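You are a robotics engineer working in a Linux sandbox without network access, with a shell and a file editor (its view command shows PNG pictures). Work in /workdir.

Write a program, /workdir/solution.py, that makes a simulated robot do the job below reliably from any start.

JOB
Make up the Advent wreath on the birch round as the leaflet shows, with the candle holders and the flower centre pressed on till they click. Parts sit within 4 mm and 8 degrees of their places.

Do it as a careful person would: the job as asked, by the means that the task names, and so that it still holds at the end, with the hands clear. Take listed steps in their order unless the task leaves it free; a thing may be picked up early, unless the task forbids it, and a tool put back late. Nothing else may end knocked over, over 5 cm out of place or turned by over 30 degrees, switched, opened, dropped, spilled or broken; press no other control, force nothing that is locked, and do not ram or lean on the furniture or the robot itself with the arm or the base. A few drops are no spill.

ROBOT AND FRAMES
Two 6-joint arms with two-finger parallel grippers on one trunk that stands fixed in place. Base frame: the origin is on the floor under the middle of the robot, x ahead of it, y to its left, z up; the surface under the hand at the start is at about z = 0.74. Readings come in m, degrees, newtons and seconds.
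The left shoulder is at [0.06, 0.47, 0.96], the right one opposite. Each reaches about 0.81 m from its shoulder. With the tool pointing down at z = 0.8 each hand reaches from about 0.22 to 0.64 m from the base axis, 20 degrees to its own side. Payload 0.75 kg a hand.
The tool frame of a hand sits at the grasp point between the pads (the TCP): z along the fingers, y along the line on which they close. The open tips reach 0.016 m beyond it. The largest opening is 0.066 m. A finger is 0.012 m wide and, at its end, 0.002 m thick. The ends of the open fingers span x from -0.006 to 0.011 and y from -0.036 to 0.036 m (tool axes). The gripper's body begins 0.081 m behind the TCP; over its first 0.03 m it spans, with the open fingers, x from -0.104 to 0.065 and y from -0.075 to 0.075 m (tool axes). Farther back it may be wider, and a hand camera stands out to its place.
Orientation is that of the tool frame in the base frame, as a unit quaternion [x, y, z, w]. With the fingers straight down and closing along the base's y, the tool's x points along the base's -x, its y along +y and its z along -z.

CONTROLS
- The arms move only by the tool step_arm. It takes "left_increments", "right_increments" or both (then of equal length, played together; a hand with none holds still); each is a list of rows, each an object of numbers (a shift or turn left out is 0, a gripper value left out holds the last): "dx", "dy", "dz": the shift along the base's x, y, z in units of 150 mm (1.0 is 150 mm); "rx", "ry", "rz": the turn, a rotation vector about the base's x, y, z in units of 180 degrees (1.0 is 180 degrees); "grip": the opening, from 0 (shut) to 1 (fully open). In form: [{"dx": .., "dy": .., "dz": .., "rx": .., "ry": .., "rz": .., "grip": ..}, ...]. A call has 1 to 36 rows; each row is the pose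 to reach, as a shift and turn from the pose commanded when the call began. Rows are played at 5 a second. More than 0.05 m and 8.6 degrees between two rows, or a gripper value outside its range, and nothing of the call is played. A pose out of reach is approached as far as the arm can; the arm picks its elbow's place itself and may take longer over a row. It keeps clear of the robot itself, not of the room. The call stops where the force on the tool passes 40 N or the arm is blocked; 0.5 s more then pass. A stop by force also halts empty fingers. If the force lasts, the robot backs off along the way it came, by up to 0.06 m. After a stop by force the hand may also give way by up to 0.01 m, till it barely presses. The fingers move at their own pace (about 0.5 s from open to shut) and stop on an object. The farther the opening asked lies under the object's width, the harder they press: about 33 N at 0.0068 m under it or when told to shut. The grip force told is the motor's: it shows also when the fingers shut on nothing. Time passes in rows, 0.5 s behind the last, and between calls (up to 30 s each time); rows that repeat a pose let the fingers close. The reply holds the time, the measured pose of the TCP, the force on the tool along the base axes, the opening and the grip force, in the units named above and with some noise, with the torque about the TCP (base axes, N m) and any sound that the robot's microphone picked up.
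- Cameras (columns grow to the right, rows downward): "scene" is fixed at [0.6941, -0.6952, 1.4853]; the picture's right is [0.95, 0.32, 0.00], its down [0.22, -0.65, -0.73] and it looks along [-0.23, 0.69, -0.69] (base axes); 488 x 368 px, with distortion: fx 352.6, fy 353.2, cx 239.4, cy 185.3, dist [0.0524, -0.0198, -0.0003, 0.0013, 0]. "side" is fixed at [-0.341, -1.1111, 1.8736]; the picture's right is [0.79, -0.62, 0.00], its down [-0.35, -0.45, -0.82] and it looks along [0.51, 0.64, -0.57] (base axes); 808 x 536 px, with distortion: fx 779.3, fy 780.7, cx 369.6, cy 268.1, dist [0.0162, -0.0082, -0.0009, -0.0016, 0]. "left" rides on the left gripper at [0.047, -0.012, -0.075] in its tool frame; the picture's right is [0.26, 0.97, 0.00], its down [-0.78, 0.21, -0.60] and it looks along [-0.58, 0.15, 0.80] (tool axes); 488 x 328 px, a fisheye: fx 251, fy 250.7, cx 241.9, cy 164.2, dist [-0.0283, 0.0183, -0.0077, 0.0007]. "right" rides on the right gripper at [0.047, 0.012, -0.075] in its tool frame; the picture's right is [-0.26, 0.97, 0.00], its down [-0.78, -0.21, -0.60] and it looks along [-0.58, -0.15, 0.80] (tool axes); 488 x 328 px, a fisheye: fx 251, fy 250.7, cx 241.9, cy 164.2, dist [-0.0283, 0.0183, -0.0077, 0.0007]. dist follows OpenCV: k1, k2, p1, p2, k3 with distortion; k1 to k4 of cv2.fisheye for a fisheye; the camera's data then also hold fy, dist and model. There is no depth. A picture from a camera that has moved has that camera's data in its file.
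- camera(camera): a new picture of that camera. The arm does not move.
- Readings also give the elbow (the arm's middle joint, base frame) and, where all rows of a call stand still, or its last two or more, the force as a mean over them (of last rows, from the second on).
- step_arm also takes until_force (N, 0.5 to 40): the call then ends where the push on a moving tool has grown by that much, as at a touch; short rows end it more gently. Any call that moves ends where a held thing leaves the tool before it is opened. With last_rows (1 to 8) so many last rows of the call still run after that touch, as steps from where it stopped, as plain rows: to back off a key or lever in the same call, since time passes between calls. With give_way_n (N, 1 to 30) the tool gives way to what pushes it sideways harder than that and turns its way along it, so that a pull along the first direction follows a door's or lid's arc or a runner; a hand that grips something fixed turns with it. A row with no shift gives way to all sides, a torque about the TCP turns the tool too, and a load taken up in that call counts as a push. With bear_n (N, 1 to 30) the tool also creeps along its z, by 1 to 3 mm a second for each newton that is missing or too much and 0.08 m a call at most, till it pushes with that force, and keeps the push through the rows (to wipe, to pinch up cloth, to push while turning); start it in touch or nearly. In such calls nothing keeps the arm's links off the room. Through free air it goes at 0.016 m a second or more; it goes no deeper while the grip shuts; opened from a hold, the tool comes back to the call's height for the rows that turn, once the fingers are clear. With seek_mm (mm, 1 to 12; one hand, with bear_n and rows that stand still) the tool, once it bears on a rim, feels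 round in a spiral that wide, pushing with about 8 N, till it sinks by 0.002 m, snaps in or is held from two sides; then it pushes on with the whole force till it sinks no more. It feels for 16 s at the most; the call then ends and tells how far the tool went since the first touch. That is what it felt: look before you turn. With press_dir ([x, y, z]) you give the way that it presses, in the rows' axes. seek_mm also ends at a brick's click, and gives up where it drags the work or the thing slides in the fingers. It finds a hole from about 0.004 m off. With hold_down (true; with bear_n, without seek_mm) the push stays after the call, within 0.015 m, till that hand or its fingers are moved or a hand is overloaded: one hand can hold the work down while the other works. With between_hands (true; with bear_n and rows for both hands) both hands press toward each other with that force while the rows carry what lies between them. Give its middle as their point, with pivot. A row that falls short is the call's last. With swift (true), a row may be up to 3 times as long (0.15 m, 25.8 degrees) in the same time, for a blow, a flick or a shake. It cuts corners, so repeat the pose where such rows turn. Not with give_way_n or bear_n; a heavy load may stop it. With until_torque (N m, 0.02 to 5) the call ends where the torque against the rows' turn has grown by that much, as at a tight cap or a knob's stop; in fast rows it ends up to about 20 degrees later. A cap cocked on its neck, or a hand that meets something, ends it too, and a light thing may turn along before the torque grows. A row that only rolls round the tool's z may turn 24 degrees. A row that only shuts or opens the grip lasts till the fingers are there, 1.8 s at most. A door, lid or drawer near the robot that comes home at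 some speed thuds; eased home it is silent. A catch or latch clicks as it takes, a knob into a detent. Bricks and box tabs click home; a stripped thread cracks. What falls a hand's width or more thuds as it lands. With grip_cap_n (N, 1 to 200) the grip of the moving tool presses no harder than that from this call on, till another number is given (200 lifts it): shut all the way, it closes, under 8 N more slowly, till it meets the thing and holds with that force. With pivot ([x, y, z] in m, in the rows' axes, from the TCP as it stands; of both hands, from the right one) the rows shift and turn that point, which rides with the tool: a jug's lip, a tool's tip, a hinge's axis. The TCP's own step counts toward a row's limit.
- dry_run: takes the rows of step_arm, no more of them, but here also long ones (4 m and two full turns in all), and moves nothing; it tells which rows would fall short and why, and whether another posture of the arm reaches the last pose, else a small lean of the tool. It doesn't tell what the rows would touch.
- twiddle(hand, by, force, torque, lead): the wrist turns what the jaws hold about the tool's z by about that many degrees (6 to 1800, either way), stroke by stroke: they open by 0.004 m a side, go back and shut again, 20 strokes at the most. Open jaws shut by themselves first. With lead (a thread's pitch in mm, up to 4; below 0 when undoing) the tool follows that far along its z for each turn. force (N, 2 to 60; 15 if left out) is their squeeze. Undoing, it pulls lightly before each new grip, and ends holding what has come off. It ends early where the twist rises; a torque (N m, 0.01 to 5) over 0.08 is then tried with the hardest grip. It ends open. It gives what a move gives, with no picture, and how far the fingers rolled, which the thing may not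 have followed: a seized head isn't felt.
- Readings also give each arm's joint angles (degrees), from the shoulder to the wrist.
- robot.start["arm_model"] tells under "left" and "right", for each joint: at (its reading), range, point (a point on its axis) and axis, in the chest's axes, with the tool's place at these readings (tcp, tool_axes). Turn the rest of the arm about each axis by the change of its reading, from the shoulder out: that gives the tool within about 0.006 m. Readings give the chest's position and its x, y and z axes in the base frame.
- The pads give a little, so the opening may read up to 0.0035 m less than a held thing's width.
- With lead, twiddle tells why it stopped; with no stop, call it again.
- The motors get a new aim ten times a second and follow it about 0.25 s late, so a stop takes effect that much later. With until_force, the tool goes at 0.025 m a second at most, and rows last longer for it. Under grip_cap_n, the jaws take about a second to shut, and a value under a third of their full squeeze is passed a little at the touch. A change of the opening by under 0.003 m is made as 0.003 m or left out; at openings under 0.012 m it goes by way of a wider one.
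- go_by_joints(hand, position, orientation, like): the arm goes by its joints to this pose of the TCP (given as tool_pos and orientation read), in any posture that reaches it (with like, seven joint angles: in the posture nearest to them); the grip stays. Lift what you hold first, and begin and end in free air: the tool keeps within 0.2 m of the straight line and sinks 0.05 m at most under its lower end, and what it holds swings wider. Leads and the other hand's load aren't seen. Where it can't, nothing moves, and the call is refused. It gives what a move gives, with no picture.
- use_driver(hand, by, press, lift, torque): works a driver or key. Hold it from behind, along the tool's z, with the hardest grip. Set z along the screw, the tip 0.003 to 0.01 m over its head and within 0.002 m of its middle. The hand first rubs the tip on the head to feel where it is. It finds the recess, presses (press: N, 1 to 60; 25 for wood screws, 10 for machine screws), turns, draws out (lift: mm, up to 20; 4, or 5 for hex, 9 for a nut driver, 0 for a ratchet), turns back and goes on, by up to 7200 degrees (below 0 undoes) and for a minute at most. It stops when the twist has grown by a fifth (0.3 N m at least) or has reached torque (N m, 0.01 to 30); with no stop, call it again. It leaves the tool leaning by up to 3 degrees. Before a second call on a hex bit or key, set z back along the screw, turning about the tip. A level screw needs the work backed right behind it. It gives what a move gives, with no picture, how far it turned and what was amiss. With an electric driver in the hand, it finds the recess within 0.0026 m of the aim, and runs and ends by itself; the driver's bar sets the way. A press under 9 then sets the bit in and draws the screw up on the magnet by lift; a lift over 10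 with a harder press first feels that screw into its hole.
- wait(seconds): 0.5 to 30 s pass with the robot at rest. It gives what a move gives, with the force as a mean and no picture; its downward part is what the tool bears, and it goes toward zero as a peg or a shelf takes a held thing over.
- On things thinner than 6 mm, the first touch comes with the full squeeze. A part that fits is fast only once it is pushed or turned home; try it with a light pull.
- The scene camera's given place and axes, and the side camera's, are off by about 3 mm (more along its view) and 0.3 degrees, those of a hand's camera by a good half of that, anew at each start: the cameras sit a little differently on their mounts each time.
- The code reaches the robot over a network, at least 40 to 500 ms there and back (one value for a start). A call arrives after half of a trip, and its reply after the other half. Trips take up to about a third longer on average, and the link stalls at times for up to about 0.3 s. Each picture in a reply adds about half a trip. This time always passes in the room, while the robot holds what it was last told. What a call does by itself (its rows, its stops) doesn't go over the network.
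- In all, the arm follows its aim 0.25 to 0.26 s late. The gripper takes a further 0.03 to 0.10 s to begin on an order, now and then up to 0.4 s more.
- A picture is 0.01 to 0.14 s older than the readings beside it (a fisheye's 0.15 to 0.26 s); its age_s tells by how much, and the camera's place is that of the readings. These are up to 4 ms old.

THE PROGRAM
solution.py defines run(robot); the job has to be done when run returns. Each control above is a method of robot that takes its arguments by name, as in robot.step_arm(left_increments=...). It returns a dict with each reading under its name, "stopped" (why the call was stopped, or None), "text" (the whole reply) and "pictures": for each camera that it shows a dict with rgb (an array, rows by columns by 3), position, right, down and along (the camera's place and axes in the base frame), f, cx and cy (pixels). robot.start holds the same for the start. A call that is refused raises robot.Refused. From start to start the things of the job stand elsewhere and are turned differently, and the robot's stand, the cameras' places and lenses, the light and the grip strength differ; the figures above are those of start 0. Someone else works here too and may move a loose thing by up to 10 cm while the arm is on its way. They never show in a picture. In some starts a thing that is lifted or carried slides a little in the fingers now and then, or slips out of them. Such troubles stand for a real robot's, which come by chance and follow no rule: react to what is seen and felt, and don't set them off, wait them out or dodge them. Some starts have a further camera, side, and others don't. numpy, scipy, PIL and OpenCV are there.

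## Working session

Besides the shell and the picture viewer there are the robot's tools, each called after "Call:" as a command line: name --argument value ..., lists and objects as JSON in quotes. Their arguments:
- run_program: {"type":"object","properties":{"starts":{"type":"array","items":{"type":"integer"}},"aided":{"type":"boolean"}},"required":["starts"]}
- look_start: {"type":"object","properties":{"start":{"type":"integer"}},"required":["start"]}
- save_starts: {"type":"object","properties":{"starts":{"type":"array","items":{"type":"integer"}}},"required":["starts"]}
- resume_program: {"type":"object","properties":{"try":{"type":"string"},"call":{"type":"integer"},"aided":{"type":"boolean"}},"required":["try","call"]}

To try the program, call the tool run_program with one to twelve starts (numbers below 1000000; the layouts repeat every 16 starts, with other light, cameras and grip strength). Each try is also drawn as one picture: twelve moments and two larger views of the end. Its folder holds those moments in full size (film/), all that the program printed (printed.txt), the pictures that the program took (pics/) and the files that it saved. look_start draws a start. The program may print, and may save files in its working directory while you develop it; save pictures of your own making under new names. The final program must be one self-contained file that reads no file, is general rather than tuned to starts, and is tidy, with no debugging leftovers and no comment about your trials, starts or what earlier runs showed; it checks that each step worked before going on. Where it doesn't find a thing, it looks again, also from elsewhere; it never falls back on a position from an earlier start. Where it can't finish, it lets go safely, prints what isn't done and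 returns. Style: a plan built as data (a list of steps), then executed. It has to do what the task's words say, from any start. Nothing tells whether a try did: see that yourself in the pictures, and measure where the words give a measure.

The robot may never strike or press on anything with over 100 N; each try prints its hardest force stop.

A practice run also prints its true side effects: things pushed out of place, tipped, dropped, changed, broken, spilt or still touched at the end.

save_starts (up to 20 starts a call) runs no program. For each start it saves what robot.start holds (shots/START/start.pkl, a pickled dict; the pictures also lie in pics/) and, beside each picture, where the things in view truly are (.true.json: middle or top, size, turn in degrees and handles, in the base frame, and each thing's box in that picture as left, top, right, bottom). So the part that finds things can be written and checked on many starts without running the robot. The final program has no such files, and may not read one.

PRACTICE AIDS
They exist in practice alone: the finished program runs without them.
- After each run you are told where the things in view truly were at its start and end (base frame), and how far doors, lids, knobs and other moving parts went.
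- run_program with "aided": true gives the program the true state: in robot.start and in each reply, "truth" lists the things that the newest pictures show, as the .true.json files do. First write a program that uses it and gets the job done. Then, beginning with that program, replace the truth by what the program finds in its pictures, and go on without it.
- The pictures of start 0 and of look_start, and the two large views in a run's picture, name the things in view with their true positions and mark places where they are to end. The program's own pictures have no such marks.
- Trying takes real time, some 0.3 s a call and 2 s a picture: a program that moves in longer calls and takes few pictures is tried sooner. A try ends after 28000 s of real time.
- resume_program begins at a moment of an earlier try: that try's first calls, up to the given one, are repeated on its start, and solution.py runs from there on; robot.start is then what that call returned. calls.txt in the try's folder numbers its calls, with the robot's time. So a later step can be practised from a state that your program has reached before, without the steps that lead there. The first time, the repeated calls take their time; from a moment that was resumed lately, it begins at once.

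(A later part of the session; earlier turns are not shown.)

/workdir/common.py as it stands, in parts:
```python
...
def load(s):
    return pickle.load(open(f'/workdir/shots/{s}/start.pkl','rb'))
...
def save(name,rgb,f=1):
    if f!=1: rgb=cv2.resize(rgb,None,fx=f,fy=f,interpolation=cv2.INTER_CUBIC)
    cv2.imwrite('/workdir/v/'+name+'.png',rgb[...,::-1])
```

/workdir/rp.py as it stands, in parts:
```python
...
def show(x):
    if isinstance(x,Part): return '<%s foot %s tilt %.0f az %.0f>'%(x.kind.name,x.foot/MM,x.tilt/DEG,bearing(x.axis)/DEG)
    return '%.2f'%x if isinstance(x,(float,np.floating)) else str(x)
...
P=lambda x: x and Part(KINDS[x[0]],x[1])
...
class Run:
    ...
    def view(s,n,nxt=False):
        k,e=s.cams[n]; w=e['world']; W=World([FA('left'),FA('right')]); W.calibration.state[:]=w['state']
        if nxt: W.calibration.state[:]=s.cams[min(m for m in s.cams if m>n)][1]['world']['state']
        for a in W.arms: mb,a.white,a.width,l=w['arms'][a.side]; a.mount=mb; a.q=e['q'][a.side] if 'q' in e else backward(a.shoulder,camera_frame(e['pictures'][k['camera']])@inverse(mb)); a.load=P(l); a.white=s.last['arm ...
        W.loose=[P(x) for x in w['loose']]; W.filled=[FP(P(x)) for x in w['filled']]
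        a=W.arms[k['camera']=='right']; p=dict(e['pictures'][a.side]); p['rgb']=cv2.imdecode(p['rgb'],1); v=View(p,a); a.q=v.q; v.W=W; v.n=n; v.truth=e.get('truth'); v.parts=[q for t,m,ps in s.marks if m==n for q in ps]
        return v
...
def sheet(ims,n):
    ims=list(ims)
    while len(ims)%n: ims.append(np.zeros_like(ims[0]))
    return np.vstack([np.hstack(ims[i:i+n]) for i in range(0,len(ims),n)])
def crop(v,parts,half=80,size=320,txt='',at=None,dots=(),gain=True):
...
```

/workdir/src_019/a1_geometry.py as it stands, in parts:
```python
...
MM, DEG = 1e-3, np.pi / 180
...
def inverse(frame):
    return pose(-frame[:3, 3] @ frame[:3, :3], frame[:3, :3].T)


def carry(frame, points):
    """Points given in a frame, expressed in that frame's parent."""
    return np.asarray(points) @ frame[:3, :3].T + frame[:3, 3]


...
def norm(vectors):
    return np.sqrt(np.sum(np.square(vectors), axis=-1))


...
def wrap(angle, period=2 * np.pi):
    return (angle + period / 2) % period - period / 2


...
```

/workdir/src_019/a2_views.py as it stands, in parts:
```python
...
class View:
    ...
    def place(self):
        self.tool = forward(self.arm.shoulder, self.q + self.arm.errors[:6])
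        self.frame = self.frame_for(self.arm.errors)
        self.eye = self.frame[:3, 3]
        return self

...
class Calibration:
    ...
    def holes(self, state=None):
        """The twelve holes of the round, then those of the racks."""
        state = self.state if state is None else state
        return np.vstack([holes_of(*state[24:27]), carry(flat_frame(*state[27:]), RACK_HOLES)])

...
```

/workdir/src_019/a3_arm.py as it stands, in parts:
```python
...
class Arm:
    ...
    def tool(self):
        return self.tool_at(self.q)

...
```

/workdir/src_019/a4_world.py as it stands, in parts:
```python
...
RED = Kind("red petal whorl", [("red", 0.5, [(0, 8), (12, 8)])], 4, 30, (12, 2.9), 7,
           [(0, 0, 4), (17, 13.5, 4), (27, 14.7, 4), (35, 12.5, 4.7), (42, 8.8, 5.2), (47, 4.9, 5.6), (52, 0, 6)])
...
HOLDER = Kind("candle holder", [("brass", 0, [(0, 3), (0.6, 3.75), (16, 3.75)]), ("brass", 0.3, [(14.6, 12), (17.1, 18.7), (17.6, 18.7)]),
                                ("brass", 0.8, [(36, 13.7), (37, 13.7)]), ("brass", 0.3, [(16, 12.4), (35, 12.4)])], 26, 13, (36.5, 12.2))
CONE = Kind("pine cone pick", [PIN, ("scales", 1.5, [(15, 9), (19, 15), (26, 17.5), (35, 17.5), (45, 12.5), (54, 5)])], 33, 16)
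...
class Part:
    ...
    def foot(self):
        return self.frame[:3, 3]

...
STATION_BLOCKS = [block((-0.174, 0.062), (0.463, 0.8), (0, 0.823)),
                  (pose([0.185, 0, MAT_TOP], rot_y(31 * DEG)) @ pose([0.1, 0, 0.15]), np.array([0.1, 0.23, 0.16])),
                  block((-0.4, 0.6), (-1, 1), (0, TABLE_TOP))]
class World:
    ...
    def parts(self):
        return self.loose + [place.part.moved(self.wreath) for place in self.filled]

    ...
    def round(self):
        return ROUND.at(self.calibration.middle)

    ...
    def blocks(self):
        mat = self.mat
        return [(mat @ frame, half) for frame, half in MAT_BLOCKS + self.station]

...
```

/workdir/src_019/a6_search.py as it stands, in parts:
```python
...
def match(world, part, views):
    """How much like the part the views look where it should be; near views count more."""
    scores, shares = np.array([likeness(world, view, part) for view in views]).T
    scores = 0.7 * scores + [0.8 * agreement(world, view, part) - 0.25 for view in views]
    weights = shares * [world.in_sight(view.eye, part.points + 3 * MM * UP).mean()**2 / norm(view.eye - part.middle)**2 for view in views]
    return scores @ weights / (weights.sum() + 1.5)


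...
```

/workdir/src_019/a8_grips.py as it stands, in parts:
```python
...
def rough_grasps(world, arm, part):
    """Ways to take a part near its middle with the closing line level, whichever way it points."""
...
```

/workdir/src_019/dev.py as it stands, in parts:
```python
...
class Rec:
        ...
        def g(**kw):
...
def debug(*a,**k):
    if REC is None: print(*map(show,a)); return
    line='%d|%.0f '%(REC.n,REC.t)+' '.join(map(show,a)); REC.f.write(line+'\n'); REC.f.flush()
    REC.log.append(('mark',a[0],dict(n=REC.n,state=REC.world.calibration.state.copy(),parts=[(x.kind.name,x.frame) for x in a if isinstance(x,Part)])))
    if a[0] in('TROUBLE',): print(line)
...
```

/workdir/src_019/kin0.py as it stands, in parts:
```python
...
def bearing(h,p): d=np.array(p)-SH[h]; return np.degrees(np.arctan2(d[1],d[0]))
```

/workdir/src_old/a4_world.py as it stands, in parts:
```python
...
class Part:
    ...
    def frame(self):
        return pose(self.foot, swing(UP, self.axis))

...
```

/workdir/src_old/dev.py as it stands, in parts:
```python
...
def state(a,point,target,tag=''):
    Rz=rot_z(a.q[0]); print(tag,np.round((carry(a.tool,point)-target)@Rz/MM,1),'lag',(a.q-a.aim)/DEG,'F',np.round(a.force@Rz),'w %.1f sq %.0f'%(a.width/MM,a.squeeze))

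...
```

```bash
cd /workdir; cat st.py; for s in 32 33 34 35 36 37 38 39 42 43 44 47; do echo -n "$s: "; grep -E "MOVE|blocked|TROUBLE|placed" runs/019_start$s/debug.txt | sed -E 's/^[0-9]+\|[0-9]+ //' | awk '/^MOVE/{printf " %s%s/%s%d", substr($2,1,1) substr($3,1,1), $(NF-3), substr($(NF-2),1,1), $(NF-1)} /^blocked/{printf "b"} /^TROUBLE/{printf "!"} /^placed/{printf "."}'; echo; done
```

```text
from rp import *
R=Run(sys.argv[1]); ims=[]; ns=list(map(int,sys.argv[2].split(','))); h=int(sys.argv[3]) if len(sys.argv)>3 else 40
for n in ns:
    side=R.view(n,True); p=R.view(n).parts[0]; own=[m for m in (n-1,n+1,n-2) if m in R.cams][0]
    vs=[R.view(own),R.view(n)]; st=R.cams[min(m for m in R.cams if m>n)][1]['world']['state']
    for k,(nm,a,e) in enumerate(R.L):
        if nm=='mark' and a=='in hand' and e['n']==n and 'state' in e: st=e['state']
    vs.sort(key=lambda v:v.arm.load is None)
    for v,hh in zip(vs,(h,h*.6)):
        v.W.calibration.state[:]=st; v.place()
        ims.append(crop(v,[p],hh,300,at=p.foot+p.axis*.004,dots=list(v.W.calibration.holes()[:12])+[np.r_[v.W.calibration.spot[:2],STEM_TOP]]))
save('a',sheet(ims[::2]+ims[1::2],len(ns)))
32:  glNone/r50. rpNone/r40b. fcNone/r35b. ch9/l30. ch0/l10. ch6/l10. ch3/l20.! pc10/l35bbb! pc1/l60. pc10/l40b. pc7/l55bb. pc4/l55! pc4/l55! pc4/l60! pc4/l45!!! bp8/l35. bp11/l30b. bp2/l20. bp5/l25. rc0/l40bbbbbbbbb! rc0/l50. rc9/r40bb. rc3/r45b. rc6/l50bbb.
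33:  glNone/r40. rpNone/r40. fcNone/r35b. ch9/l30. ch0/l10. ch6/l30. ch3/l30. pc10/l35. pc7/l30. pc1/l45! pc1/l60. pc4/l60! pc4/l30!! pc4/l60. bp8/l35.! bp11/l25. bp2/l25. bp5/l25. rc0/l40bbbb. rc9/r40. rc3/r40. rc6/r40.
34:  glNone/r35. rpNone/r35. fcNone/r40. ch9/l35. ch0/l15. ch6/l15. ch3/l10. pc10/l35.! pc7/l45bb! pc7/l25. pc4/r60. pc1/l55. bp8/l35. bp11/l30. bp2/l20. bp5/l25. rc0/l50bbbbbbb. rc9/r35bbb. rc3/r40bbb. rc6/r30bb.
35:  glNone/r40. rpNone/r40. fcNone/r35. ch9/l35. ch0/l10bbb. ch6/l15. ch3/l20. pc10/l35. pc7/l30. pc1/l25b. pc4/l40. bp8/l35. bp11/l30. bp2/l25. bp5/l25. rc0/l40bbb. rc9/r40b. rc3/r45. rc6/r30bb.
36:  glNone/r40. rpNone/r40. fcNone/r35. ch9/l35b. ch0/l10. ch6/l10b. ch3/l25. pc10/l35b. pc7/l30. pc1/l25. pc4/l25. bp8/l30b. bp11/l25! bp11/l25! bp2/l65. bp11/l35! bp11/l45! bp11/l30! bp11/l45! bp11/l30! bp11/l30. bp5/l40. rc0/l40b!! rc0/l50. rc9/r40. rc3/r45. rc6/l60.
37:  glNone/r35b. rpNone/r40. fcNone/r35. ch9/l30bb. ch0/l10b. ch6/l10! ch6/l10b. ch3/l10. pc10/l35. pc7/l30. pc1/l25. pc4/r45! pc4/r35. bp8/l35. bp11/l25! bp11/l25. bp2/l45b! bp2/l25. bp5/l30!! bp5/l25!! bp5/l40. rc0/l40bb. rc9/r40. rc3/r45b.!! rc3/l25bb!! rc3/r45.!! rc6/l50.
38:  glNone/r50. rpNone/r35!! rpNone/r35.! rpNone/r35. fcNone/l15b. ch9/l35. ch0/l10. ch6/l15. ch3/l10. pc10/l35. pc7/l30. pc1/l25. pc4/l20. bp8/l35b. bp11/l30. bp2/l20. bp5/l25!! bp5/l40b. rc0/l50. rc9/r35. rc3/r40bbbbb. rc6/r30.
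39:  glNone/r35. rpNone/r35b. fcNone/r35. ch9/l30. ch0/l10. ch6/l10.!!!!! ch3/l20. pc10/l35. pc7/l25. pc1/l25. pc4/l40bbb. bp8/l35. bp11/l25. bp2/l20. bp5/l25. rc0/l40bbbb. rc9/r40bbb. rc3/r45.!! rc3/l25bbbbbbbb. rc6/r30bbbbb.
42:  glNone/r35.! glNone/r40. rpNone/r40.! rpNone/l30. fcNone/l20. ch9/l30. ch0/l15bbb. ch6/l10. ch3/l10. pc10/l35. pc7/l55b. pc1/l25.!!!!!!!!!!!!!!!!! bp8/l35b. bp11/l30! bp11/l30. bp2/l30. bp5/l25. rc0/l40. rc9/r35. rc3/r45b. rc6/r30.
43:  glNone/r40. rpNone/r35. fcNone/r35. ch9/l35. ch0/l10b. ch6/l10. ch3/l10. pc10/l35. pc7/l30. pc1/l60. pc4/l25! pc4/r45. bp8/l35. bp11/l30. bp2/l20. bp5/l25. rc0/l40bbbbb. rc9/r40bbbb. rc3/r45. rc6/r30bbbb.
44:  glNone/r35. rpNone/r35b. fcNone/r30b. ch9/l35. ch0/l15. ch6/l15b. ch3/l15. pc10/l35b. pc7/l25. pc1/l25. pc4/l25. bp8/l35. bp11/l30. bp2/l25bbb. bp5/l25. rc0/l50bbb. rc9/r40b. rc3/r40bbbbb.!! rc3/l25bbbbbbbbb!! rc3/r55. rc6/l70b.
47:  glNone/r40b. rpNone/r40.! rpNone/l30. fcNone/r35. ch9/l35! ch9/l35! ch9/l35b. ch0/l15. ch6/l20.!!! ch3/l20. pc10/l35. pc7/l30. pc1/l25. pc4/l20! pc4/l60! pc4/l55b. bp8/l35. bp11/l30. bp2/l20. bp5/l25. rc0/l40. rc9/r40bbb. rc3/r40. rc6/r45.
```

```bash
cd /workdir; python dl2.py 019_start44 1000-1290 "MOVE,TURN,TROUBLE,placed,blocked,in hand,laid" | cut -c1-1500; python dl2.py 019_start34 930-1100 "MOVE,TURN,TROUBLE,placed,blocked,in hand,laid" | cut -c1-1500;  grep -E "^11(2[0-9]|3[0-9]|4[0-9]|5[0-9])\|" runs/019_start44/debug.txt | grep -vE "nudge|got" | cut -c1-190
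```

```text
 1002:[-0.8 2.5 4.6] t4 1006:[-1. 0.6 8.2] t0 1012:[-0.2 1.3 -0.9] t0 blocked@1012 1017:[-0. 1. 2.1] t0 1021:[-0.3 0.3 7.] t1 1029:[-0.4 1.3 -0.2] t1 blocked@1029 1034:[-1.3 0.1 3.6] t0 1038:[-1.3 0. 10.] t0 1046:[-0.9 1.7 -0.3] t2 blocked@1046 1051:[1. 1.3 3.6] t0 1055:[0.6 -0.9 7.6] t0 1071:[-1. 0.3 -0.1] t1 blocked@1071 1078:[3.3 -1. 4.2] t1 1090:[-1.2 0.6 -6.3] t0
1102 placed [-0.9 0.8 3.4 -0.4 -0.4 -0.8] [0.9, 0.58] False <[410.8 130.7 780.4] tilt 1 az 136>
1102 TROUBLE the red candle doesn't sit
1114 TROUBLE round not located
1118 MOVE red candle 3 left 25.00 1.32 1130:[4.6 -3.4 14.2] t7 1134:[-0. 1. 11.] t0 blocked@1150 1155:[-1.2 1.9 12.4] t1 blocked@1171 1176:[-3.7 3.8 11.1] t5 1180:[-0.6 0.8 11.5] t1 blocked@1196 1201:[-1.5 0.8 11.5] t1 blocked@1217 1223:[-13.8 3.8 10.2] t13 1227:[-1.4 -3.6 12.9] t3 1233:[-0. -1. -1.6] t3 1236:[-0.1 -0.9 -1.2] t3 blocked@1236 1241:[-1.2 0.2 6.] t1 blocked@1242 1247:[-1.4 -0.3 9.8] t1 1254:[0.6 -0.7 -1.6] t1 1257:[0.2 -0.5 -1.6] t1 blocked@1257 1262:[-1.5 -1.8 6.] t1 1269:[-0.6 -1.1 -1.4] t1 blocked@1269 1276:[1.5 -1.6 6.3] t1 1283:[0.3 -1.4 -1.3] t2 blocked@1283
1284 TROUBLE the red candle won't go in
 blocked@945 950:[-1.4 0.7 11.6] t0 962:[0.5 0.8 -2.9] t4
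968 placed [-1.5 -0.7 -0.2 -0.7 1.3 0.5] [0.92, 0.57] False <[549.6 129.1 776.9] tilt 1 az 27>
973 MOVE red candle 9 right 35.00 1.16 986:[3.7 3.4 11.8] t5 990:[-2.4 -0.6 8.3] t1 blocked@991 996:[-2.1 -0.9 1.5] t1 1000:[-3.4 -1.7 11.] t3 blocked@1003 1008:[-0.1 -0.2 6.9] t1 1014:[2.3 2.1 -3.5] t3 blocked@1014 1019:[-1.7 -0.8 6.6] t1 1027:[1.5 1.6 -3.5] t1
1043 placed [0.7 0.4 1.7 0. 0.9 -0.6] [0.73, 0.56] False <[549.7 -15.8 778.7] tilt 1 az -1>
1048 MOVE red candle 3 right 40.00 1.55 1063:[0.7 0.6 9.9] t1 1068:[0.1 -0.7 -0.9] t2 blocked@1068 1073:[-1.2 2.3 7.9] t3 1077:[-4.1 -0.6 9.] t2 1085:[0.8 -1.3 -0.9] t5 blocked@1085 1090:[-0.2 4. 9.1] t5 1094:[-2.9 -0.3 9.3] t1 blocked@1095 1100:[-1.4 -0.6 7.3] t0
1120|2355 pre-grasp [ 1.  -0.3 -0.3 -0.3 -0.5 -0. ] (0.49 0.97)
1124|2361 close_in [-0.4 -0.  -0.8] [-0.1  0.2 -0. ]
1125|2362 grip 19.80
1130|2368 holes [[3]] 0.00 [484.3  59.2   0.7]
1130|2368 in hand [-0.2  0.8 -2.4 -0.9 -7.2  0.2] 0.40 <red candle foot [415.2 127.7 810.2] tilt 7 az 143> off [ 4.6 -3.4 14.2]
1134|2372 holes [[3]] 0.02 [485.   58.2   0.7]
1134|2372 in hand [ 0.  -0.1 -0.2 -0.1  0.  -0. ] 0.44 <red candle foot [411.3 131.2 807. ] tilt 0 az 175> off [-0.  1. 11.]
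1134|2372 hover [-0.  1. 11.]
1135|2375 hover [-2.1  1.4  3.3]
1136|2376 hover [-0.3 -0.4  2.5]
1137|2377 hover [ 1.7 -1.6  2. ]
1138|2379 hover [ 0.9 -0.9  2. ]
1139|2380 hover [ 0.1 -0.1  2.3]
1140|2381 hover [ 2.6 -2.1  1.8]
1141|2382 hover [ 1.3 -0.9  1.9]
1142|2384 hover [ 0.6 -0.3  2.1]
1143|2385 hover [0.1 0.1 2.2]
1144|2386 hover [ 1.3 -0.5  1.9]
1145|2387 hover [ 0.9 -0.2  2. ]
1146|2389 hover [0.2 0.1 2.1]
1147|2390 hover [ 0.7 -0.4  2. ]
1148|2391 hover [ 0.6 -0.3  2.3]
1149|2393 hover [0.1 0.1 2.4]
1150|2394 blocked
1155|2398 holes [[3]] 0.00 [485.2  58.    0.7]
1155|2398 in hand [ 0.7 -0.2 -0.9 -0.   0.7  0.1] 0.44 <red candle foot [410.3 131.9 808.4] tilt 1 az -49> off [-1.2  1.9 12.4]
1155|2398 hover [-1.2  1.9 12.4]
1156|2401 hover [-2.   0.6  3.4]
1157|2403 hover [ 0.4 -0.1  2.6]
1158|2404 hover [ 1.  -0.4  2.4]
1159|2405 hover [ 0.8 -0.3  2.5]
```

```bash
cd /workdir; cat > sc.py <<'EOF'
"""own+side crops with load and cup outlines: RUN n1,n2 [half]"""
from rp import *
def pairat(R,n):
    p=R.view(n).parts[0]; vs=[R.view(n-1),R.view(n)]
    st=[e['state'] for nm,a,e in R.L if nm=='mark' and a=='in hand' and e['n']==n][0]
    for v in vs: v.W.calibration.state[:]=st; v.place()
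    return p,vs
if __name__=='__main__':
    R=Run(sys.argv[1]); ims=[]; ns=list(map(int,sys.argv[2].split(','))); h=int(sys.argv[3]) if len(sys.argv)>3 else 50
    for n in ns:
        p,vs=pairat(R,n); W=vs[0].W; cups=[q for q in W.parts if q.kind is HOLDER and norm((q.foot-p.foot)[:2])<.03]
        for v,hh in zip(vs,(h,h*.8)): ims.append(crop(v,[p]+cups if len(sys.argv)<5 else [],hh,360,at=p.foot+p.axis*.004,dots=[] if cups else W.calibration.holes()[:12]))
    save('a',sheet(ims[::2]+ims[1::2],len(ns)))
EOF
python sc.py 019_start44 1006,1012,1134,1233
```

```text
(no output)
```

View /workdir/v/a.png

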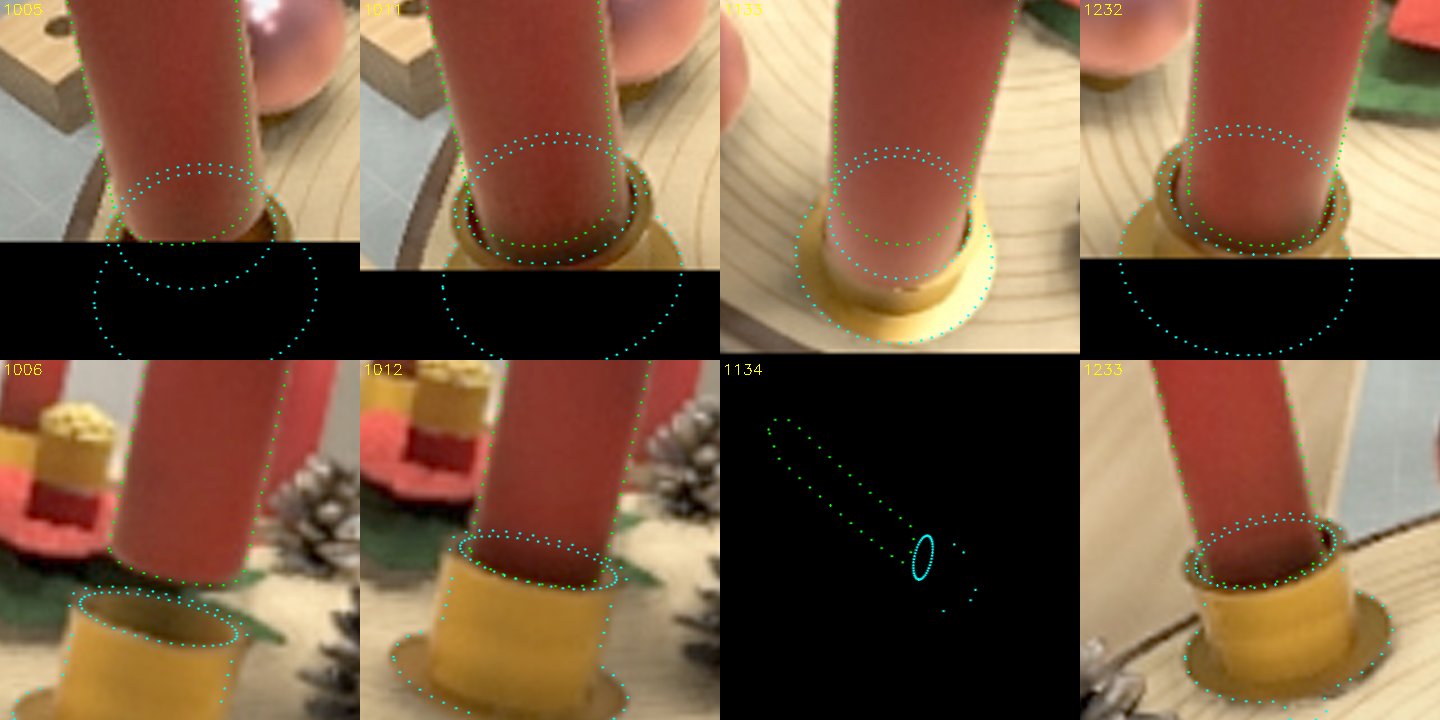

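```bash
cd /workdir; cat > sp.py <<'EOF'
"""views at marks with the mark's parts: RUN:n[:half],... (shows n-1 and n)"""
from rp import *
ims=[]; Rs={}
for a in sys.argv[1].split(','):
    r,n,*h=a.split(':'); n=int(n); R=Rs.setdefault(r,None) or Run(r if '_' in r else sys.argv[2]+'_start'+r); Rs[r]=R
    mk=[(e['state'],[P(x) for x in e['parts']]) for nm,t,e in R.L if nm=='mark' and e['n']==n and e['parts']][0]
    for m in sorted(k for k in R.cams if k<=n)[-2:]:
        v=R.view(m); v.W.calibration.state[:]=mk[0]; v.place(); ims.append(crop(v,mk[1][:1],int(h[0]) if h else 90,360,'%s %d'%(r,m)))
save('a',sheet(ims[::2]+ims[1::2],len(ims)//2))
EOF
python sp.py 44:1102:120,37:1203:120,39:1148:120,34:1043:120 019; grep -hE "^(109[0-9]|110[0-2])\|" runs/019_start44/debug.txt | grep -E "sink|in hand" | cut -c1-150;  grep -hE "^(11[89][0-9]|120[0-3])\|" runs/019_start37/debug.txt | grep -E "sink|in hand|placed" | cut -c1-150;
```

```text
1090|2284 in hand [-0.   0.1 -0.1 -0.4 -0.3 -0.4] 0.75 <red candle foot [410.2 130.7 789.7] tilt 0 az -34> off [-1.2  0.6 -6.3]
1091|2287   sink [-0.7  0.4 11.4] 1.77 [4.1 6.  0.2] [-0.1  2.2 -1.1 -0.1  1.   0. ]
1092|2288   sink [-0.8  0.4  8.1] 1.72 [2.7 4.9 2.1] [-0.2  1.9 -1.1 -0.2  1.   0.2]
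1093|2289   sink [-1.   0.2  4.7] 1.63 [3.5 3.7 1.3] [-0.2  1.6 -1.  -0.2  0.9  0.2]
1094|2290   sink [-0.9  1.1  2.5] 1.90 [4.  5.8 8.4] [ 0.1  1.  -0.9  0.2  0.7  0.2]
1095|2292   sink [-0.8  1.5  2.4] 2.83 [3.7 6.5 9.5] [ 0.2  0.7 -1.   0.3  0.5  0.4]
1096|2293   sink [-0.9  1.3  2.5] 3.80 [ 2.8  6.9 10. ] [ 0.2  0.7 -1.2  0.3  0.6  0.5]
1097|2294   sink [-0.9  1.3  2.4] 4.78 [ 3.4  7.4 11.7] [ 0.3  0.5 -1.3  0.4  0.6  0.5]
1183|2562 in hand [ 0.5  0.2  0.1 -0.1 -1.3  1.6] 0.85 <red candle foot [403.7 145.4 809.8] tilt 2 az -100> off [ 0.9  5.1 13.8]
1188|2569   sink [0.7 0.5 1.9] 0.39 [0.8 2.  1.9] [ 0.1  0.6 -0.1 -0.2  0.3  0.2]
1189|2570   sink [ 0.  -0.4 -3.1] 0.00 [2.4 6.6 2.2] [ 0.1  0.6  0.3 -0.3 -0.2  0.4]
1191|2570 in hand [-2.1 -0.1 -0.8  1.   1.5 -1.6] 0.77 <red candle foot [403.7 139.4 793.5] tilt 1 az -159> off [ 0.  -1.  -2.5]
1192|2572   sink [-1.  -0.9 10.6] 0.00 [-4.8 -9.4  1.8] [-0.   0.1  1.4 -0.4 -0.5  0.4]
1193|2573   sink [-0.4 -0.3  6.1] 0.00 [1.  0.8 4.7] [-0.   0.2  0.2 -0.   0.1 -0. ]
1194|2574   sink [-0.   0.2  5.9] 0.78 [-0.1  0.8  5.6] [ 0.1 -0.1  0.2 -0.2  0.1  0.3]
1195|2575   sink [-0.   0.5  5.9] 1.64 [-2.8 -4.   7.7] [ 0.  -0.3  0.3 -0.2  0.1  0.2]
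1196|2576   sink [0.8 1.6 6. ] 2.68 [ 2.6  4.9 10. ] [ 0.  -0.1 -0.4 -0.3 -0.2  0.1]
1197|2577   sink [0.9 1.7 6. ] 3.64 [0.8 4.3 9.8] [ 0.   0.3 -0.8 -0.4 -0.3  0.2]
1198|2578   sink [0.7 1.3 5.9] 4.58 [4.9 9.7 8. ] [ 0.   0.6 -1.  -0.4 -0.4  0.2]
1203|2583 placed [ 0.6  1.   3.8  0.6 -0.2  0. ] [0.87, 0.63] False <red candle foot [404.5 142.  780.8] tilt 1 az -104>
```

View /workdir/v/a.png

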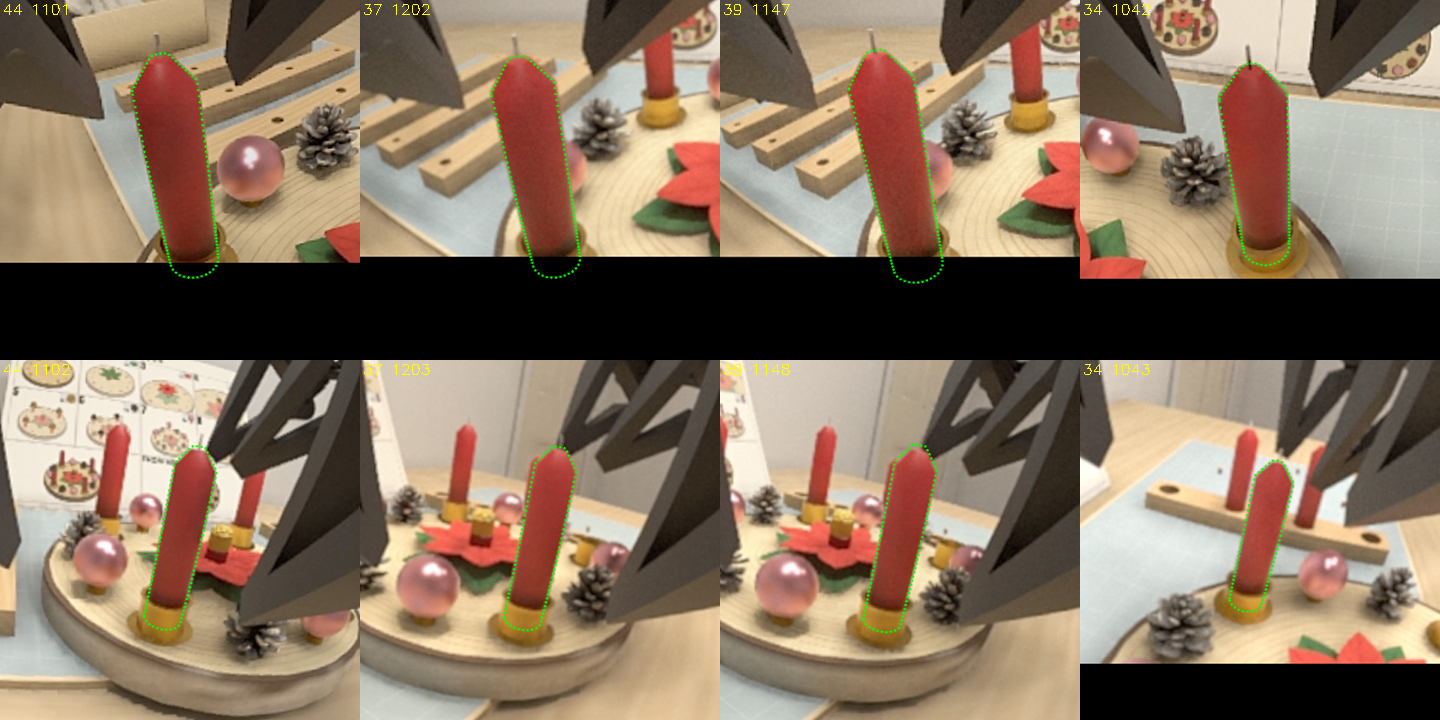

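```bash
cd /workdir; cat > t77.py <<'EOF'
"""placed statistics of a batch"""
import glob,re,sys,numpy as np,collections
np.set_printoptions(precision=1,suppress=True,linewidth=200)
D=collections.defaultdict(list)
for d in sorted(glob.glob(f'runs/{sys.argv[1]}_start*')):
    for l in open(d+'/debug.txt'):
        m=re.match(r'(\d+)\|\d+ placed \[(.*?)\] \[(.*?)\] (\w+) <(.*?) foot',l)
        if m: D[m[5]].append((d.split('start')[1],m[1],np.array(m[2].split(),float),max(map(float,m[3].split(',')))))
for k,v in D.items():
    A=np.array([x[2] for x in v]); print(k,len(v),'mean',A.mean(0),'sd',A.std(0),'max',np.abs(A).max(0),'min like %.2f'%min(x[3] for x in v))
    if 'whorl' in k: print('   ',*['%s:%.1f'%(x[0],x[2][5]) for x in v])
    print('    worst',*['%s@%s%s'%(x[0],x[1],x[2]) for x in v if np.linalg.norm(x[2][:3])>2.5 or np.hypot(*x[2][3:5])>4.5])
EOF
python t77.py 019; for s in 38 42 47; do python dl2.py 019_start$s 90-260 "MOVE,TURN,TROUBLE,placed,blocked,in hand,laid,search" | cut -c1-300; done
```

```text
green leaf whorl 13 mean [-0.3 -0.4  0.4  0.4 -0.1  1.2] sd [0.2 0.2 0.1 0.3 0.2 4.1] max [ 0.6  0.7  0.5  0.8  0.3 10.7] min like 0.95
    32:-5.8 33:2.2 34:2.3 35:1.1 36:-5.5 37:2.5 38:-0.1 39:-0.3 42:10.7 42:2.7 43:5.6 44:0.0 47:0.4
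    worst
red petal whorl 15 mean [-0.4 -0.5  0.8 -0.2 -0.2  1.5] sd [0.2 0.5 0.1 0.4 0.3 4.2] max [0.9 0.9 1.  1.2 0.6 8.7] min like 0.82
    32:-5.8 33:-0.9 34:3.9 35:3.0 36:2.1 37:5.0 38:8.7 38:2.8 39:2.6 42:-7.1 42:-0.6 43:1.1 44:3.7 47:6.3 47:-3.0
    worst
flower centre 12 mean [-0.3 -0.3  0.4 -0.2  0.3 -0.1] sd [0.3 0.3 0.3 1.2 1.  0.4] max [0.8 0.9 0.8 2.4 2.2 0.8] min like 0.91
    worst
candle holder 48 mean [ 0.1 -0.1  0.   0.3  0.5  0. ] sd [0.4 0.4 0.5 1.  0.9 0.3] max [1.  1.5 1.3 2.9 2.7 0.6] min like 0.89
    worst
pine cone pick 46 mean [ 0.1 -0.  -0.7 -0.3 -0.4  0. ] sd [0.5 0.3 0.8 1.  1.1 0.2] max [1.  0.9 2.  2.  2.7 0.5] min like 0.54
    worst
bauble pick 48 mean [ 0.  -0.1 -0.5  0.4 -0.3  0.1] sd [0.5 0.4 0.4 0.7 0.9 0.5] max [1.4 1.6 1.4 1.9 2.3 1.1] min like 0.89
    worst
red candle 51 mean [ 0.2 -0.1  1.8 -0.1  0.   0.2] sd [0.8 0.9 0.9 0.9 0.6 1.8] max [2.1 2.  4.8 2.1 2.  4.7] min like 0.55
    worst 33@1043[-0.3 -1.9  2.2  0.4  0.3  1.9] 35@827[-0.4 -2.   1.7  1.   0.1  0.5] 36@1115[-0.8 -1.3  2.  -0.3  0.1 -2.5] 37@1203[ 0.6  1.   3.8  0.6 -0.2  0. ] 37@1339[-0.4  0.6  2.5 -0.8 -0.1  1.3] 37@1415[ 0.1 -0.7  2.6 -0.3  0.1  0.1] 38@1026[ 1.1 -0.5  2.6  0.5  0.5 -1.2] 39@1026[ 0.4 -1.5  2.7  0.5  0.8  1.5] 39@1148[-0.6  1.3  4.8  0.3  0.1  0.2] 39@1446[ 2.1 -0.4  2.5 -0.9 -0.6  0.4] 42@1177[ 2.  -0.4  2.  -0.4  1.4  4.2] 42@1233[ 0.6 -0.9  2.6  1.4  0.2 -2.8] 43@895[ 0.7 -1.   2.4  0.6  0.4 -1.1] 44@966[-0.4  0.9  2.3  0.  -0.4  0.4] 44@1102[-0.9  0.8  3.4 -0.4 -0.4 -0.8] 47@1124[ 2.1  0.7  2.2 -1.9  2.   1.3] 47@1164[ 0.6  1.2  2.4  0.9  0.4 -0.8]

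93 MOVE green leaf whorl None right 50.00 3.12 105:[-0.4 -0.3 11.] t1 113:[-0.7 -0. -6.4] t0
124 placed [0. 0.3 0.5 0.1 0. -0.1] [0.95, 0.93] False <[479.7 56.6 773.5] tilt 0 az 1>
129 MOVE red petal whorl None right 35.00 1.88
131 TROUBLE the red petal whorl is not where it was
143 TROUBLE lost sight of the red petal whorl
156 search 3 [0]
160 MOVE red petal whorl None right 35.00 1.92 175:[-0.8 -0.8 10.6] t1 181:[-0.2 -0.4 -4.3] t4
190 placed [-0.5 -0.6 0.8 -0.6 0. 8.7] [0.93, 0.82] False <[478.1 55. 785.8] tilt 1 az -80>
190 TROUBLE the red petal whorl doesn't sit
203 MOVE red petal whorl None right 35.00 1.68 216:[0.6 0.1 9.1] t1 221:[-0.7 -1.1 -4.2] t1
230 placed [-0.2 -0.9 0.8 0.2 -0.5 2.8] [0.92, 0.4] False <[476.3 54.5 785.8] tilt 1 az -86>
235 TURN <[651.2 -398. 737.4] tilt 0 az 165> right 39.98 5.95
254 laid <[300.3 -87.9 741.3] tilt 1 az -93>
260 MOVE flower centre None left 15.00 1.49

90 MOVE green leaf whorl None right 35.00 2.23 103:[-1.4 -0.3 11.3] t1 114:[-0.3 -0.4 -5.8] t5
126 placed [-0.3 -0.7 0.4 0.6 -0. 10.7] [0.96, 0.89] False <[481.4 67.9 773.4] tilt 1 az 9>
126 TROUBLE the green leaf whorl doesn't sit
138 MOVE green leaf whorl None right 40.00 2.35 152:[0.5 1.8 11.6] t1 156:[2.6 -0. 11.9] t0 163:[-0.2 0.4 -4.5] t1
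178 placed [0.1 -0.4 0.2 0.6 -0.1 2.7] [0.95, 0.72] False <[479.6 66.3 773.2] tilt 1 az 1>
182 MOVE red petal whorl None right 40.00 2.76 197:[0.4 -0.1 9.8] t1 201:[0.4 0.2 13.1] t1 212:[0. -0.4 -4.8] t1
221 placed [-0.2 -0.7 0.7 0.2 -0.3 -7.1] [0.88, 0.83] False <[478.1 64.7 785.7] tilt 0 az -98>
221 TROUBLE the red petal whorl doesn't sit
234 MOVE red petal whorl None left 30.00 1.80 246:[-1.4 -0.4 9.6] t0 252:[-0.6 0.2 -5.5] t1

91 MOVE green leaf whorl None right 40.00 1.92 104:[0.7 -0.3 11.5] t1 blocked@105 110:[-0.8 0.4 7.9] t0 118:[-0.7 0. -7.3] t0
128 placed [-0.6 -0.2 0.3 -0. -0.2 0.4] [0.95, 0.9] False <[489.8 64.1 773.3] tilt 0 az 5>
133 MOVE red petal whorl None right 40.00 2.55 146:[4.9 -3.6 10.5] t1 154:[-0.2 -0.1 -5.9] t2
164 placed [-0.3 -0.5 0.8 -0. -0.5 6.3] [0.86, 0.81] False <[489.5 65. 785.8] tilt 1 az -79>
164 TROUBLE the red petal whorl doesn't sit
177 MOVE red petal whorl None left 30.00 1.80 189:[2.6 -1.7 13.8] t1 193:[1.4 -0.2 12.2] t0 199:[-0.9 0.8 -4.9] t4
208 placed [-0.3 0.6 0.8 -1.2 0.2 -3.] [0.88, 0.0] False <[488. 65. 785.8] tilt 1 az -88>
213 MOVE flower centre None right 35.00 3.99 227:[3.2 -3.1 10.8] t1 239:[-0. -0.2 -5.3] t2
247 placed [-0.3 -0.1 0.5 -1.2 0.3 0.3] [0.96, 0.95] True <[489.3 66. 797.5] tilt 1 az 77>
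253 MOVE candle holder 9 left 35.00 4.29
```

```bash
cd /workdir; cat > t78.py <<'EOF'
"""whorl spins"""
from rp import *
for d in sorted(glob.glob(f'runs/{sys.argv[1]}_start*')):
    L=pickle.load(open(d+'/log.pkl','rb')); out=''
    for n,k,e in L:
        if n=='mark' and k in('in hand','placed') and e['parts'] and 'whorl' in e['parts'][0][0]:
            p=P(e['parts'][0]); s=wrap(bearing(p.frame[:3,0])-e['state'][26]+(90*DEG if p.kind is RED else 0),2*np.pi/p.kind.leaves)/DEG
            out+=' %.1f(z%.0f)'%(s,p.foot[2]/MM-806) if k=='in hand' else ' => %s %.1f |'%(p.kind.name[0],s)
    print(d[-2:],out)
EOF
python t78.py 019
```

```text
32  -1.0(z11) -1.0(z-6) => g -5.8 | -4.3(z8) -0.3(z12) -0.1(z14) -2.3(z-6) => r -5.8 |
33  1.0(z8) 1.0(z-6) => g 2.2 | -0.9(z11) -2.3(z-4) => r -0.9 |
34  -0.4(z10) 0.3(z-7) => g 2.3 | 0.4(z11) 0.4(z-4) => r 3.9 |
35  0.3(z7) 0.3(z-7) => g 1.1 | -1.3(z10) -3.5(z-6) => r 3.0 |
36  -1.2(z11) -1.2(z-4) => g -5.5 | -7.2(z13) -0.8(z11) -1.2(z-6) => r 2.1 |
37  -1.4(z10) -0.0(z16) -0.3(z-5) => g 2.5 | 1.1(z12) 0.8(z-5) => r 5.0 |
38  0.9(z11) 0.6(z-6) => g -0.1 | 0.1(z11) 0.2(z-4) => r 8.7 | 0.1(z9) 0.4(z-4) => r 2.8 |
39  -0.3(z10) 0.0(z-8) => g -0.3 | 0.2(z12) -0.0(z7) 0.1(z-5) => r 2.6 |
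42  0.8(z11) 3.9(z-6) => g 10.7 | -3.1(z12) -0.1(z12) -0.0(z-5) => g 2.7 | 3.5(z10) 0.5(z13) 0.5(z-5) => r -7.1 | -0.8(z10) -0.9(z-6) => r -0.6 |
43  0.1(z12) 0.4(z-4) => g 5.6 | -0.2(z9) -0.3(z-6) => r 1.1 |
44  -0.8(z11) -0.7(z-5) => g 0.0 | -3.7(z12) -0.4(z10) -1.0(z-1) -1.6(z-2) -0.3(z12) -1.2(z-6) => r 3.7 |
47  1.5(z11) 0.2(z8) 0.6(z-7) => g 0.4 | -0.9(z11) -1.3(z-6) => r 6.3 | 4.1(z14) 0.2(z12) -1.8(z-5) => r -3.0 |
```

```bash
cd /workdir; python dl2.py 019_start39 365-500 "MOVE,TURN,TROUBLE,placed,blocked,laid,search,inspect,grip,pre-grasp,close_in" | cut -c1-200; python dl2.py 019_start47 247-290 "MOVE,TURN,TROUBLE,placed,blocked,laid,search,inspect,grip,pre-grasp,close_in" | cut -c1-200; python dl2.py 019_start47 440-540 "MOVE,TURN,TROUBLE,placed,blocked,laid,search,inspect,grip,pre-grasp,close_in" | cut -c1-200;  python dl2.py 019_start42 635-690 "MOVE,TURN,TROUBLE,inspect" | cut -c1-200
```

```text
368 placed [0.7 -0. -0.8 -0.2 1.1 -0.1] [0.97, 0.87] True <[407.5 -5.9 758.2] tilt 1 az 12>
373 inspect <[706.9 278.5 759.] tilt 92 az -0> 0.88 True
373 TURN <[706.9 278.5 759.] tilt 92 az -0> left 131.71 5.12
375 pre-grasp [0.2 -0.2 0.5 0. -0.4 -0.] (0.91 0.98)
381 close_in [-0.1 1. -0.4] [0.3 0.3 -0.]
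382 grip 33.80
384 TROUBLE the fingers missed the candle holder
393 inspect <[710.7 279.7 761.2] tilt 101 az -5> 0.86 True
393 TURN <[710.7 279.7 761.2] tilt 101 az -5> left 140.63 8.57
395 pre-grasp [-0.9 0.3 0.4 -0. 0.1 -0.] (0.84 0.98)
399 close_in [-0. 0.1 -0.3] [-0.3 -0. -0.2]
400 grip 34.80
402 TROUBLE the fingers missed the candle holder
411 inspect <[710.9 278.2 761.7] tilt 102 az -5> 0.88 True
411 TURN <[710.9 278.2 761.7] tilt 102 az -5> left 140.09 11.16
413 pre-grasp [-1.4 0.8 -0.2 -0.1 -0.1 -0.2] (0.83 0.98)
418 close_in [0.4 -0.2 0.8] [-0. -0.2 -0.1]
419 grip 34.60
421 TROUBLE the fingers missed the candle holder
430 inspect <[713.6 291.6 761.7] tilt 102 az -10> 0.89 True
430 TURN <[713.6 291.6 761.7] tilt 102 az -10> left 141.26 9.36
433 pre-grasp [-0.2 -0.1 0. 0.2 1.1 -0.] (0.93 0.83)
437 close_in [0.1 0.2 0.3] [-0.2 -0.1 -0.3]
438 grip 35.30
440 TROUBLE the fingers missed the candle holder
450 inspect <[713.8 287.3 761.9] tilt 103 az -9> 0.89 True
450 TURN <[713.8 287.3 761.9] tilt 103 az -9> left 142.57 12.10
453 pre-grasp [0.5 -0.1 0.2 0.1 1. -0.2] (0.95 0.84)
461 close_in [0.7 0.3 -0.2] [-0.1 0.2 0.1]
462 grip 34.80
464 TROUBLE the fingers missed the candle holder
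474 inspect <[714.3 285.6 762.2] tilt 104 az -10> 0.87 True
474 TURN <[714.3 285.6 762.2] tilt 104 az -10> left 140.31 11.32
477 pre-grasp [0.1 -0. -0.2 -0. 0.8 -0.5] (0.91 0.80)
483 close_in [-0.5 0.3 -0.6] [0.2 -0.2 -0.3]
484 grip 34.30
489 laid <[295.5 111.7 771.7] tilt 105 az 80>
495 inspect <[291.7 111.8 760.7] tilt 104 az 77> 0.75 True
495 TURN <[291.7 111.8 760.7] tilt 104 az 77> left 70.00 2.01
497 pre-grasp [-0.1 -0. 0. 0.2 -0.1 -0.3] (0.86 0.66)

247 placed [-0.3 -0.1 0.5 -1.2 0.3 0.3] [0.96, 0.95] True <[489.3 66. 797.5] tilt 1 az 77>
253 inspect <[521. 334.3 749.7] tilt 50 az -90> 0.83 True
253 MOVE candle holder 9 left 35.00 4.29
256 pre-grasp [-0. -0.2 0.3 -0.3 -0.3 -0.4] (0.91 0.91)
260 close_in [-0.6 0.5 -0.7] [0.2 0.4 0.3]
261 grip 32.50
263 TROUBLE the fingers missed the candle holder
274 inspect <[616. 301.2 750.2] tilt 49 az 90> 0.86 True
274 MOVE candle holder 9 left 35.00 4.65
276 pre-grasp [-0.5 -0.6 0.1 -0.5 -0.6 0.7] (0.90 0.91)
280 close_in [0.2 -0.4 -0.8] [-0. -0.6 -0.2]
281 grip 32.50
283 TROUBLE the fingers missed the candle holder

443 close_in [0.7 -0. 0.3] [-0.1 -0.1 -0.]
444 grip 27.80
448 laid <[297.8 128.2 752.] tilt 49 az 60>
455 inspect <[293.7 154.3 742.] tilt 34 az -2> -0.27 False
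455 TROUBLE lost sight of the candle holder
466 search 3 [0]
470 inspect <[299.5 143.5 761.] tilt 104 az 56> 0.84 True
470 TURN <[299.5 143.5 761.] tilt 104 az 56> left 90.00 1.92
472 pre-grasp [-0.6 -0.3 -0. -0.6 0.5 0.4] (0.95 0.77)
477 close_in [0.2 0.3 0.2] [0. 0.2 -0.4]
478 grip 34.50
480 TROUBLE the fingers missed the candle holder
489 inspect <[299.9 143.4 761.2] tilt 104 az 55> 0.86 True
489 TURN <[299.9 143.4 761.2] tilt 104 az 55> left -60.00 2.09
492 pre-grasp [-0.7 -0.1 0.1 0.1 -0. 0.2] (0.94 0.95)
497 close_in [-0.7 0.4 -0.1] [0.4 -0.2 0.]
498 grip 27.30
502 laid <[325.6 154.8 753.5] tilt 50 az -150>
509 inspect <[328.4 150.5 785.4] tilt 163 az -15> -0.61 False
509 TROUBLE lost sight of the candle holder
520 search 3 [0]
524 inspect <[330.6 152.4 741.1] tilt 49 az 7> 0.84 True
524 MOVE candle holder 3 left 20.00 3.39
526 pre-grasp [-0.6 0.8 0.5 0. -0.2 -0.] (0.92 0.95)
532 close_in [-0.1 -0.1 -0.] [0.2 0.1 -0.1]
533 grip 27.80

650 inspect <[680.7 599.2 771.4] tilt 119 az -173> 1.08 True
650 TROUBLE the pine cone pick can't be gripped
659 inspect <[681.3 599.9 770.4] tilt 116 az -170> 1.08 True
659 TROUBLE the pine cone pick can't be gripped
673 inspect <[680.4 598.5 772.1] tilt 119 az -174> 1.05 True
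673 TROUBLE the pine cone pick can't be gripped
687 inspect <[680.5 598.2 772.7] tilt 124 az -178> 1.01 True
687 TROUBLE the pine cone pick can't be gripped
```

```bash
cd /workdir; cat > t79.py <<'EOF'
from rp import *
R=Run('019_start42'); v=R.view(min(n for n in R.cams if n>650)); W=v.W; arm=W.arms[0]; p=[q for q in W.loose if q.kind is CONE][0]; print(show(p),W.calibration.mat/[MM,MM,DEG])
for lee in (9,12,15,18):
    N=copy(W); N.station=[(f,h-[lee*MM,lee*MM,0]) for f,h in STATION_BLOCKS]; G=sorted(rough_grasps(N,arm,p),key=lambda g:g.cost)
    print(lee,len(G),*['c%.1f dir%s y%s off%s'%(g.cost,g.tool[:3,2].round(2).tolist(),g.tool[:3,1].round(2).tolist(),carry(inverse(g.tool),p.middle)/MM) for g in G[:3]],sep='\n   ')
V=[R.view(n) for n in R.cams if 640<n<660]; V=[x for x in V if x.arm.side=='left'][:4]; fr,h=W.blocks[5]
E=np.array([[1,y,z] for y in np.linspace(-1,0,12) for z in (1,(0.74-fr[2,3])/h[2])])*h
save('a',sheet([crop(x,[p],160,400,dots=carry(fr,E)) for x in V],4))
EOF
python t79.py
```

```text
<pine cone pick foot [680.7 599.2 771.4] tilt 119 az -173> [561.3  78.4  -0.4]
9
   0
12
   1
   c10.5 dir[0.17, -0.03, -0.98] y[-0.17, -0.98, 0.0] off[-5.5  0.   8. ]
15
   1
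   c9.6 dir[0.17, -0.03, -0.98] y[-0.17, -0.98, 0.0] off[-5.5  0.   8. ]
18
   3
   c7.5 dir[0.17, 0.0, -0.98] y[0.0, 1.0, 0.0] off[ 1.5  0.  14. ]
   c10.1 dir[0.17, -0.03, -0.98] y[-0.17, -0.98, 0.0] off[1.5 0.  6. ]
   c12.5 dir[0.16, -0.06, -0.98] y[-0.34, -0.94, 0.0] off[-9.5  0.   8. ]
```

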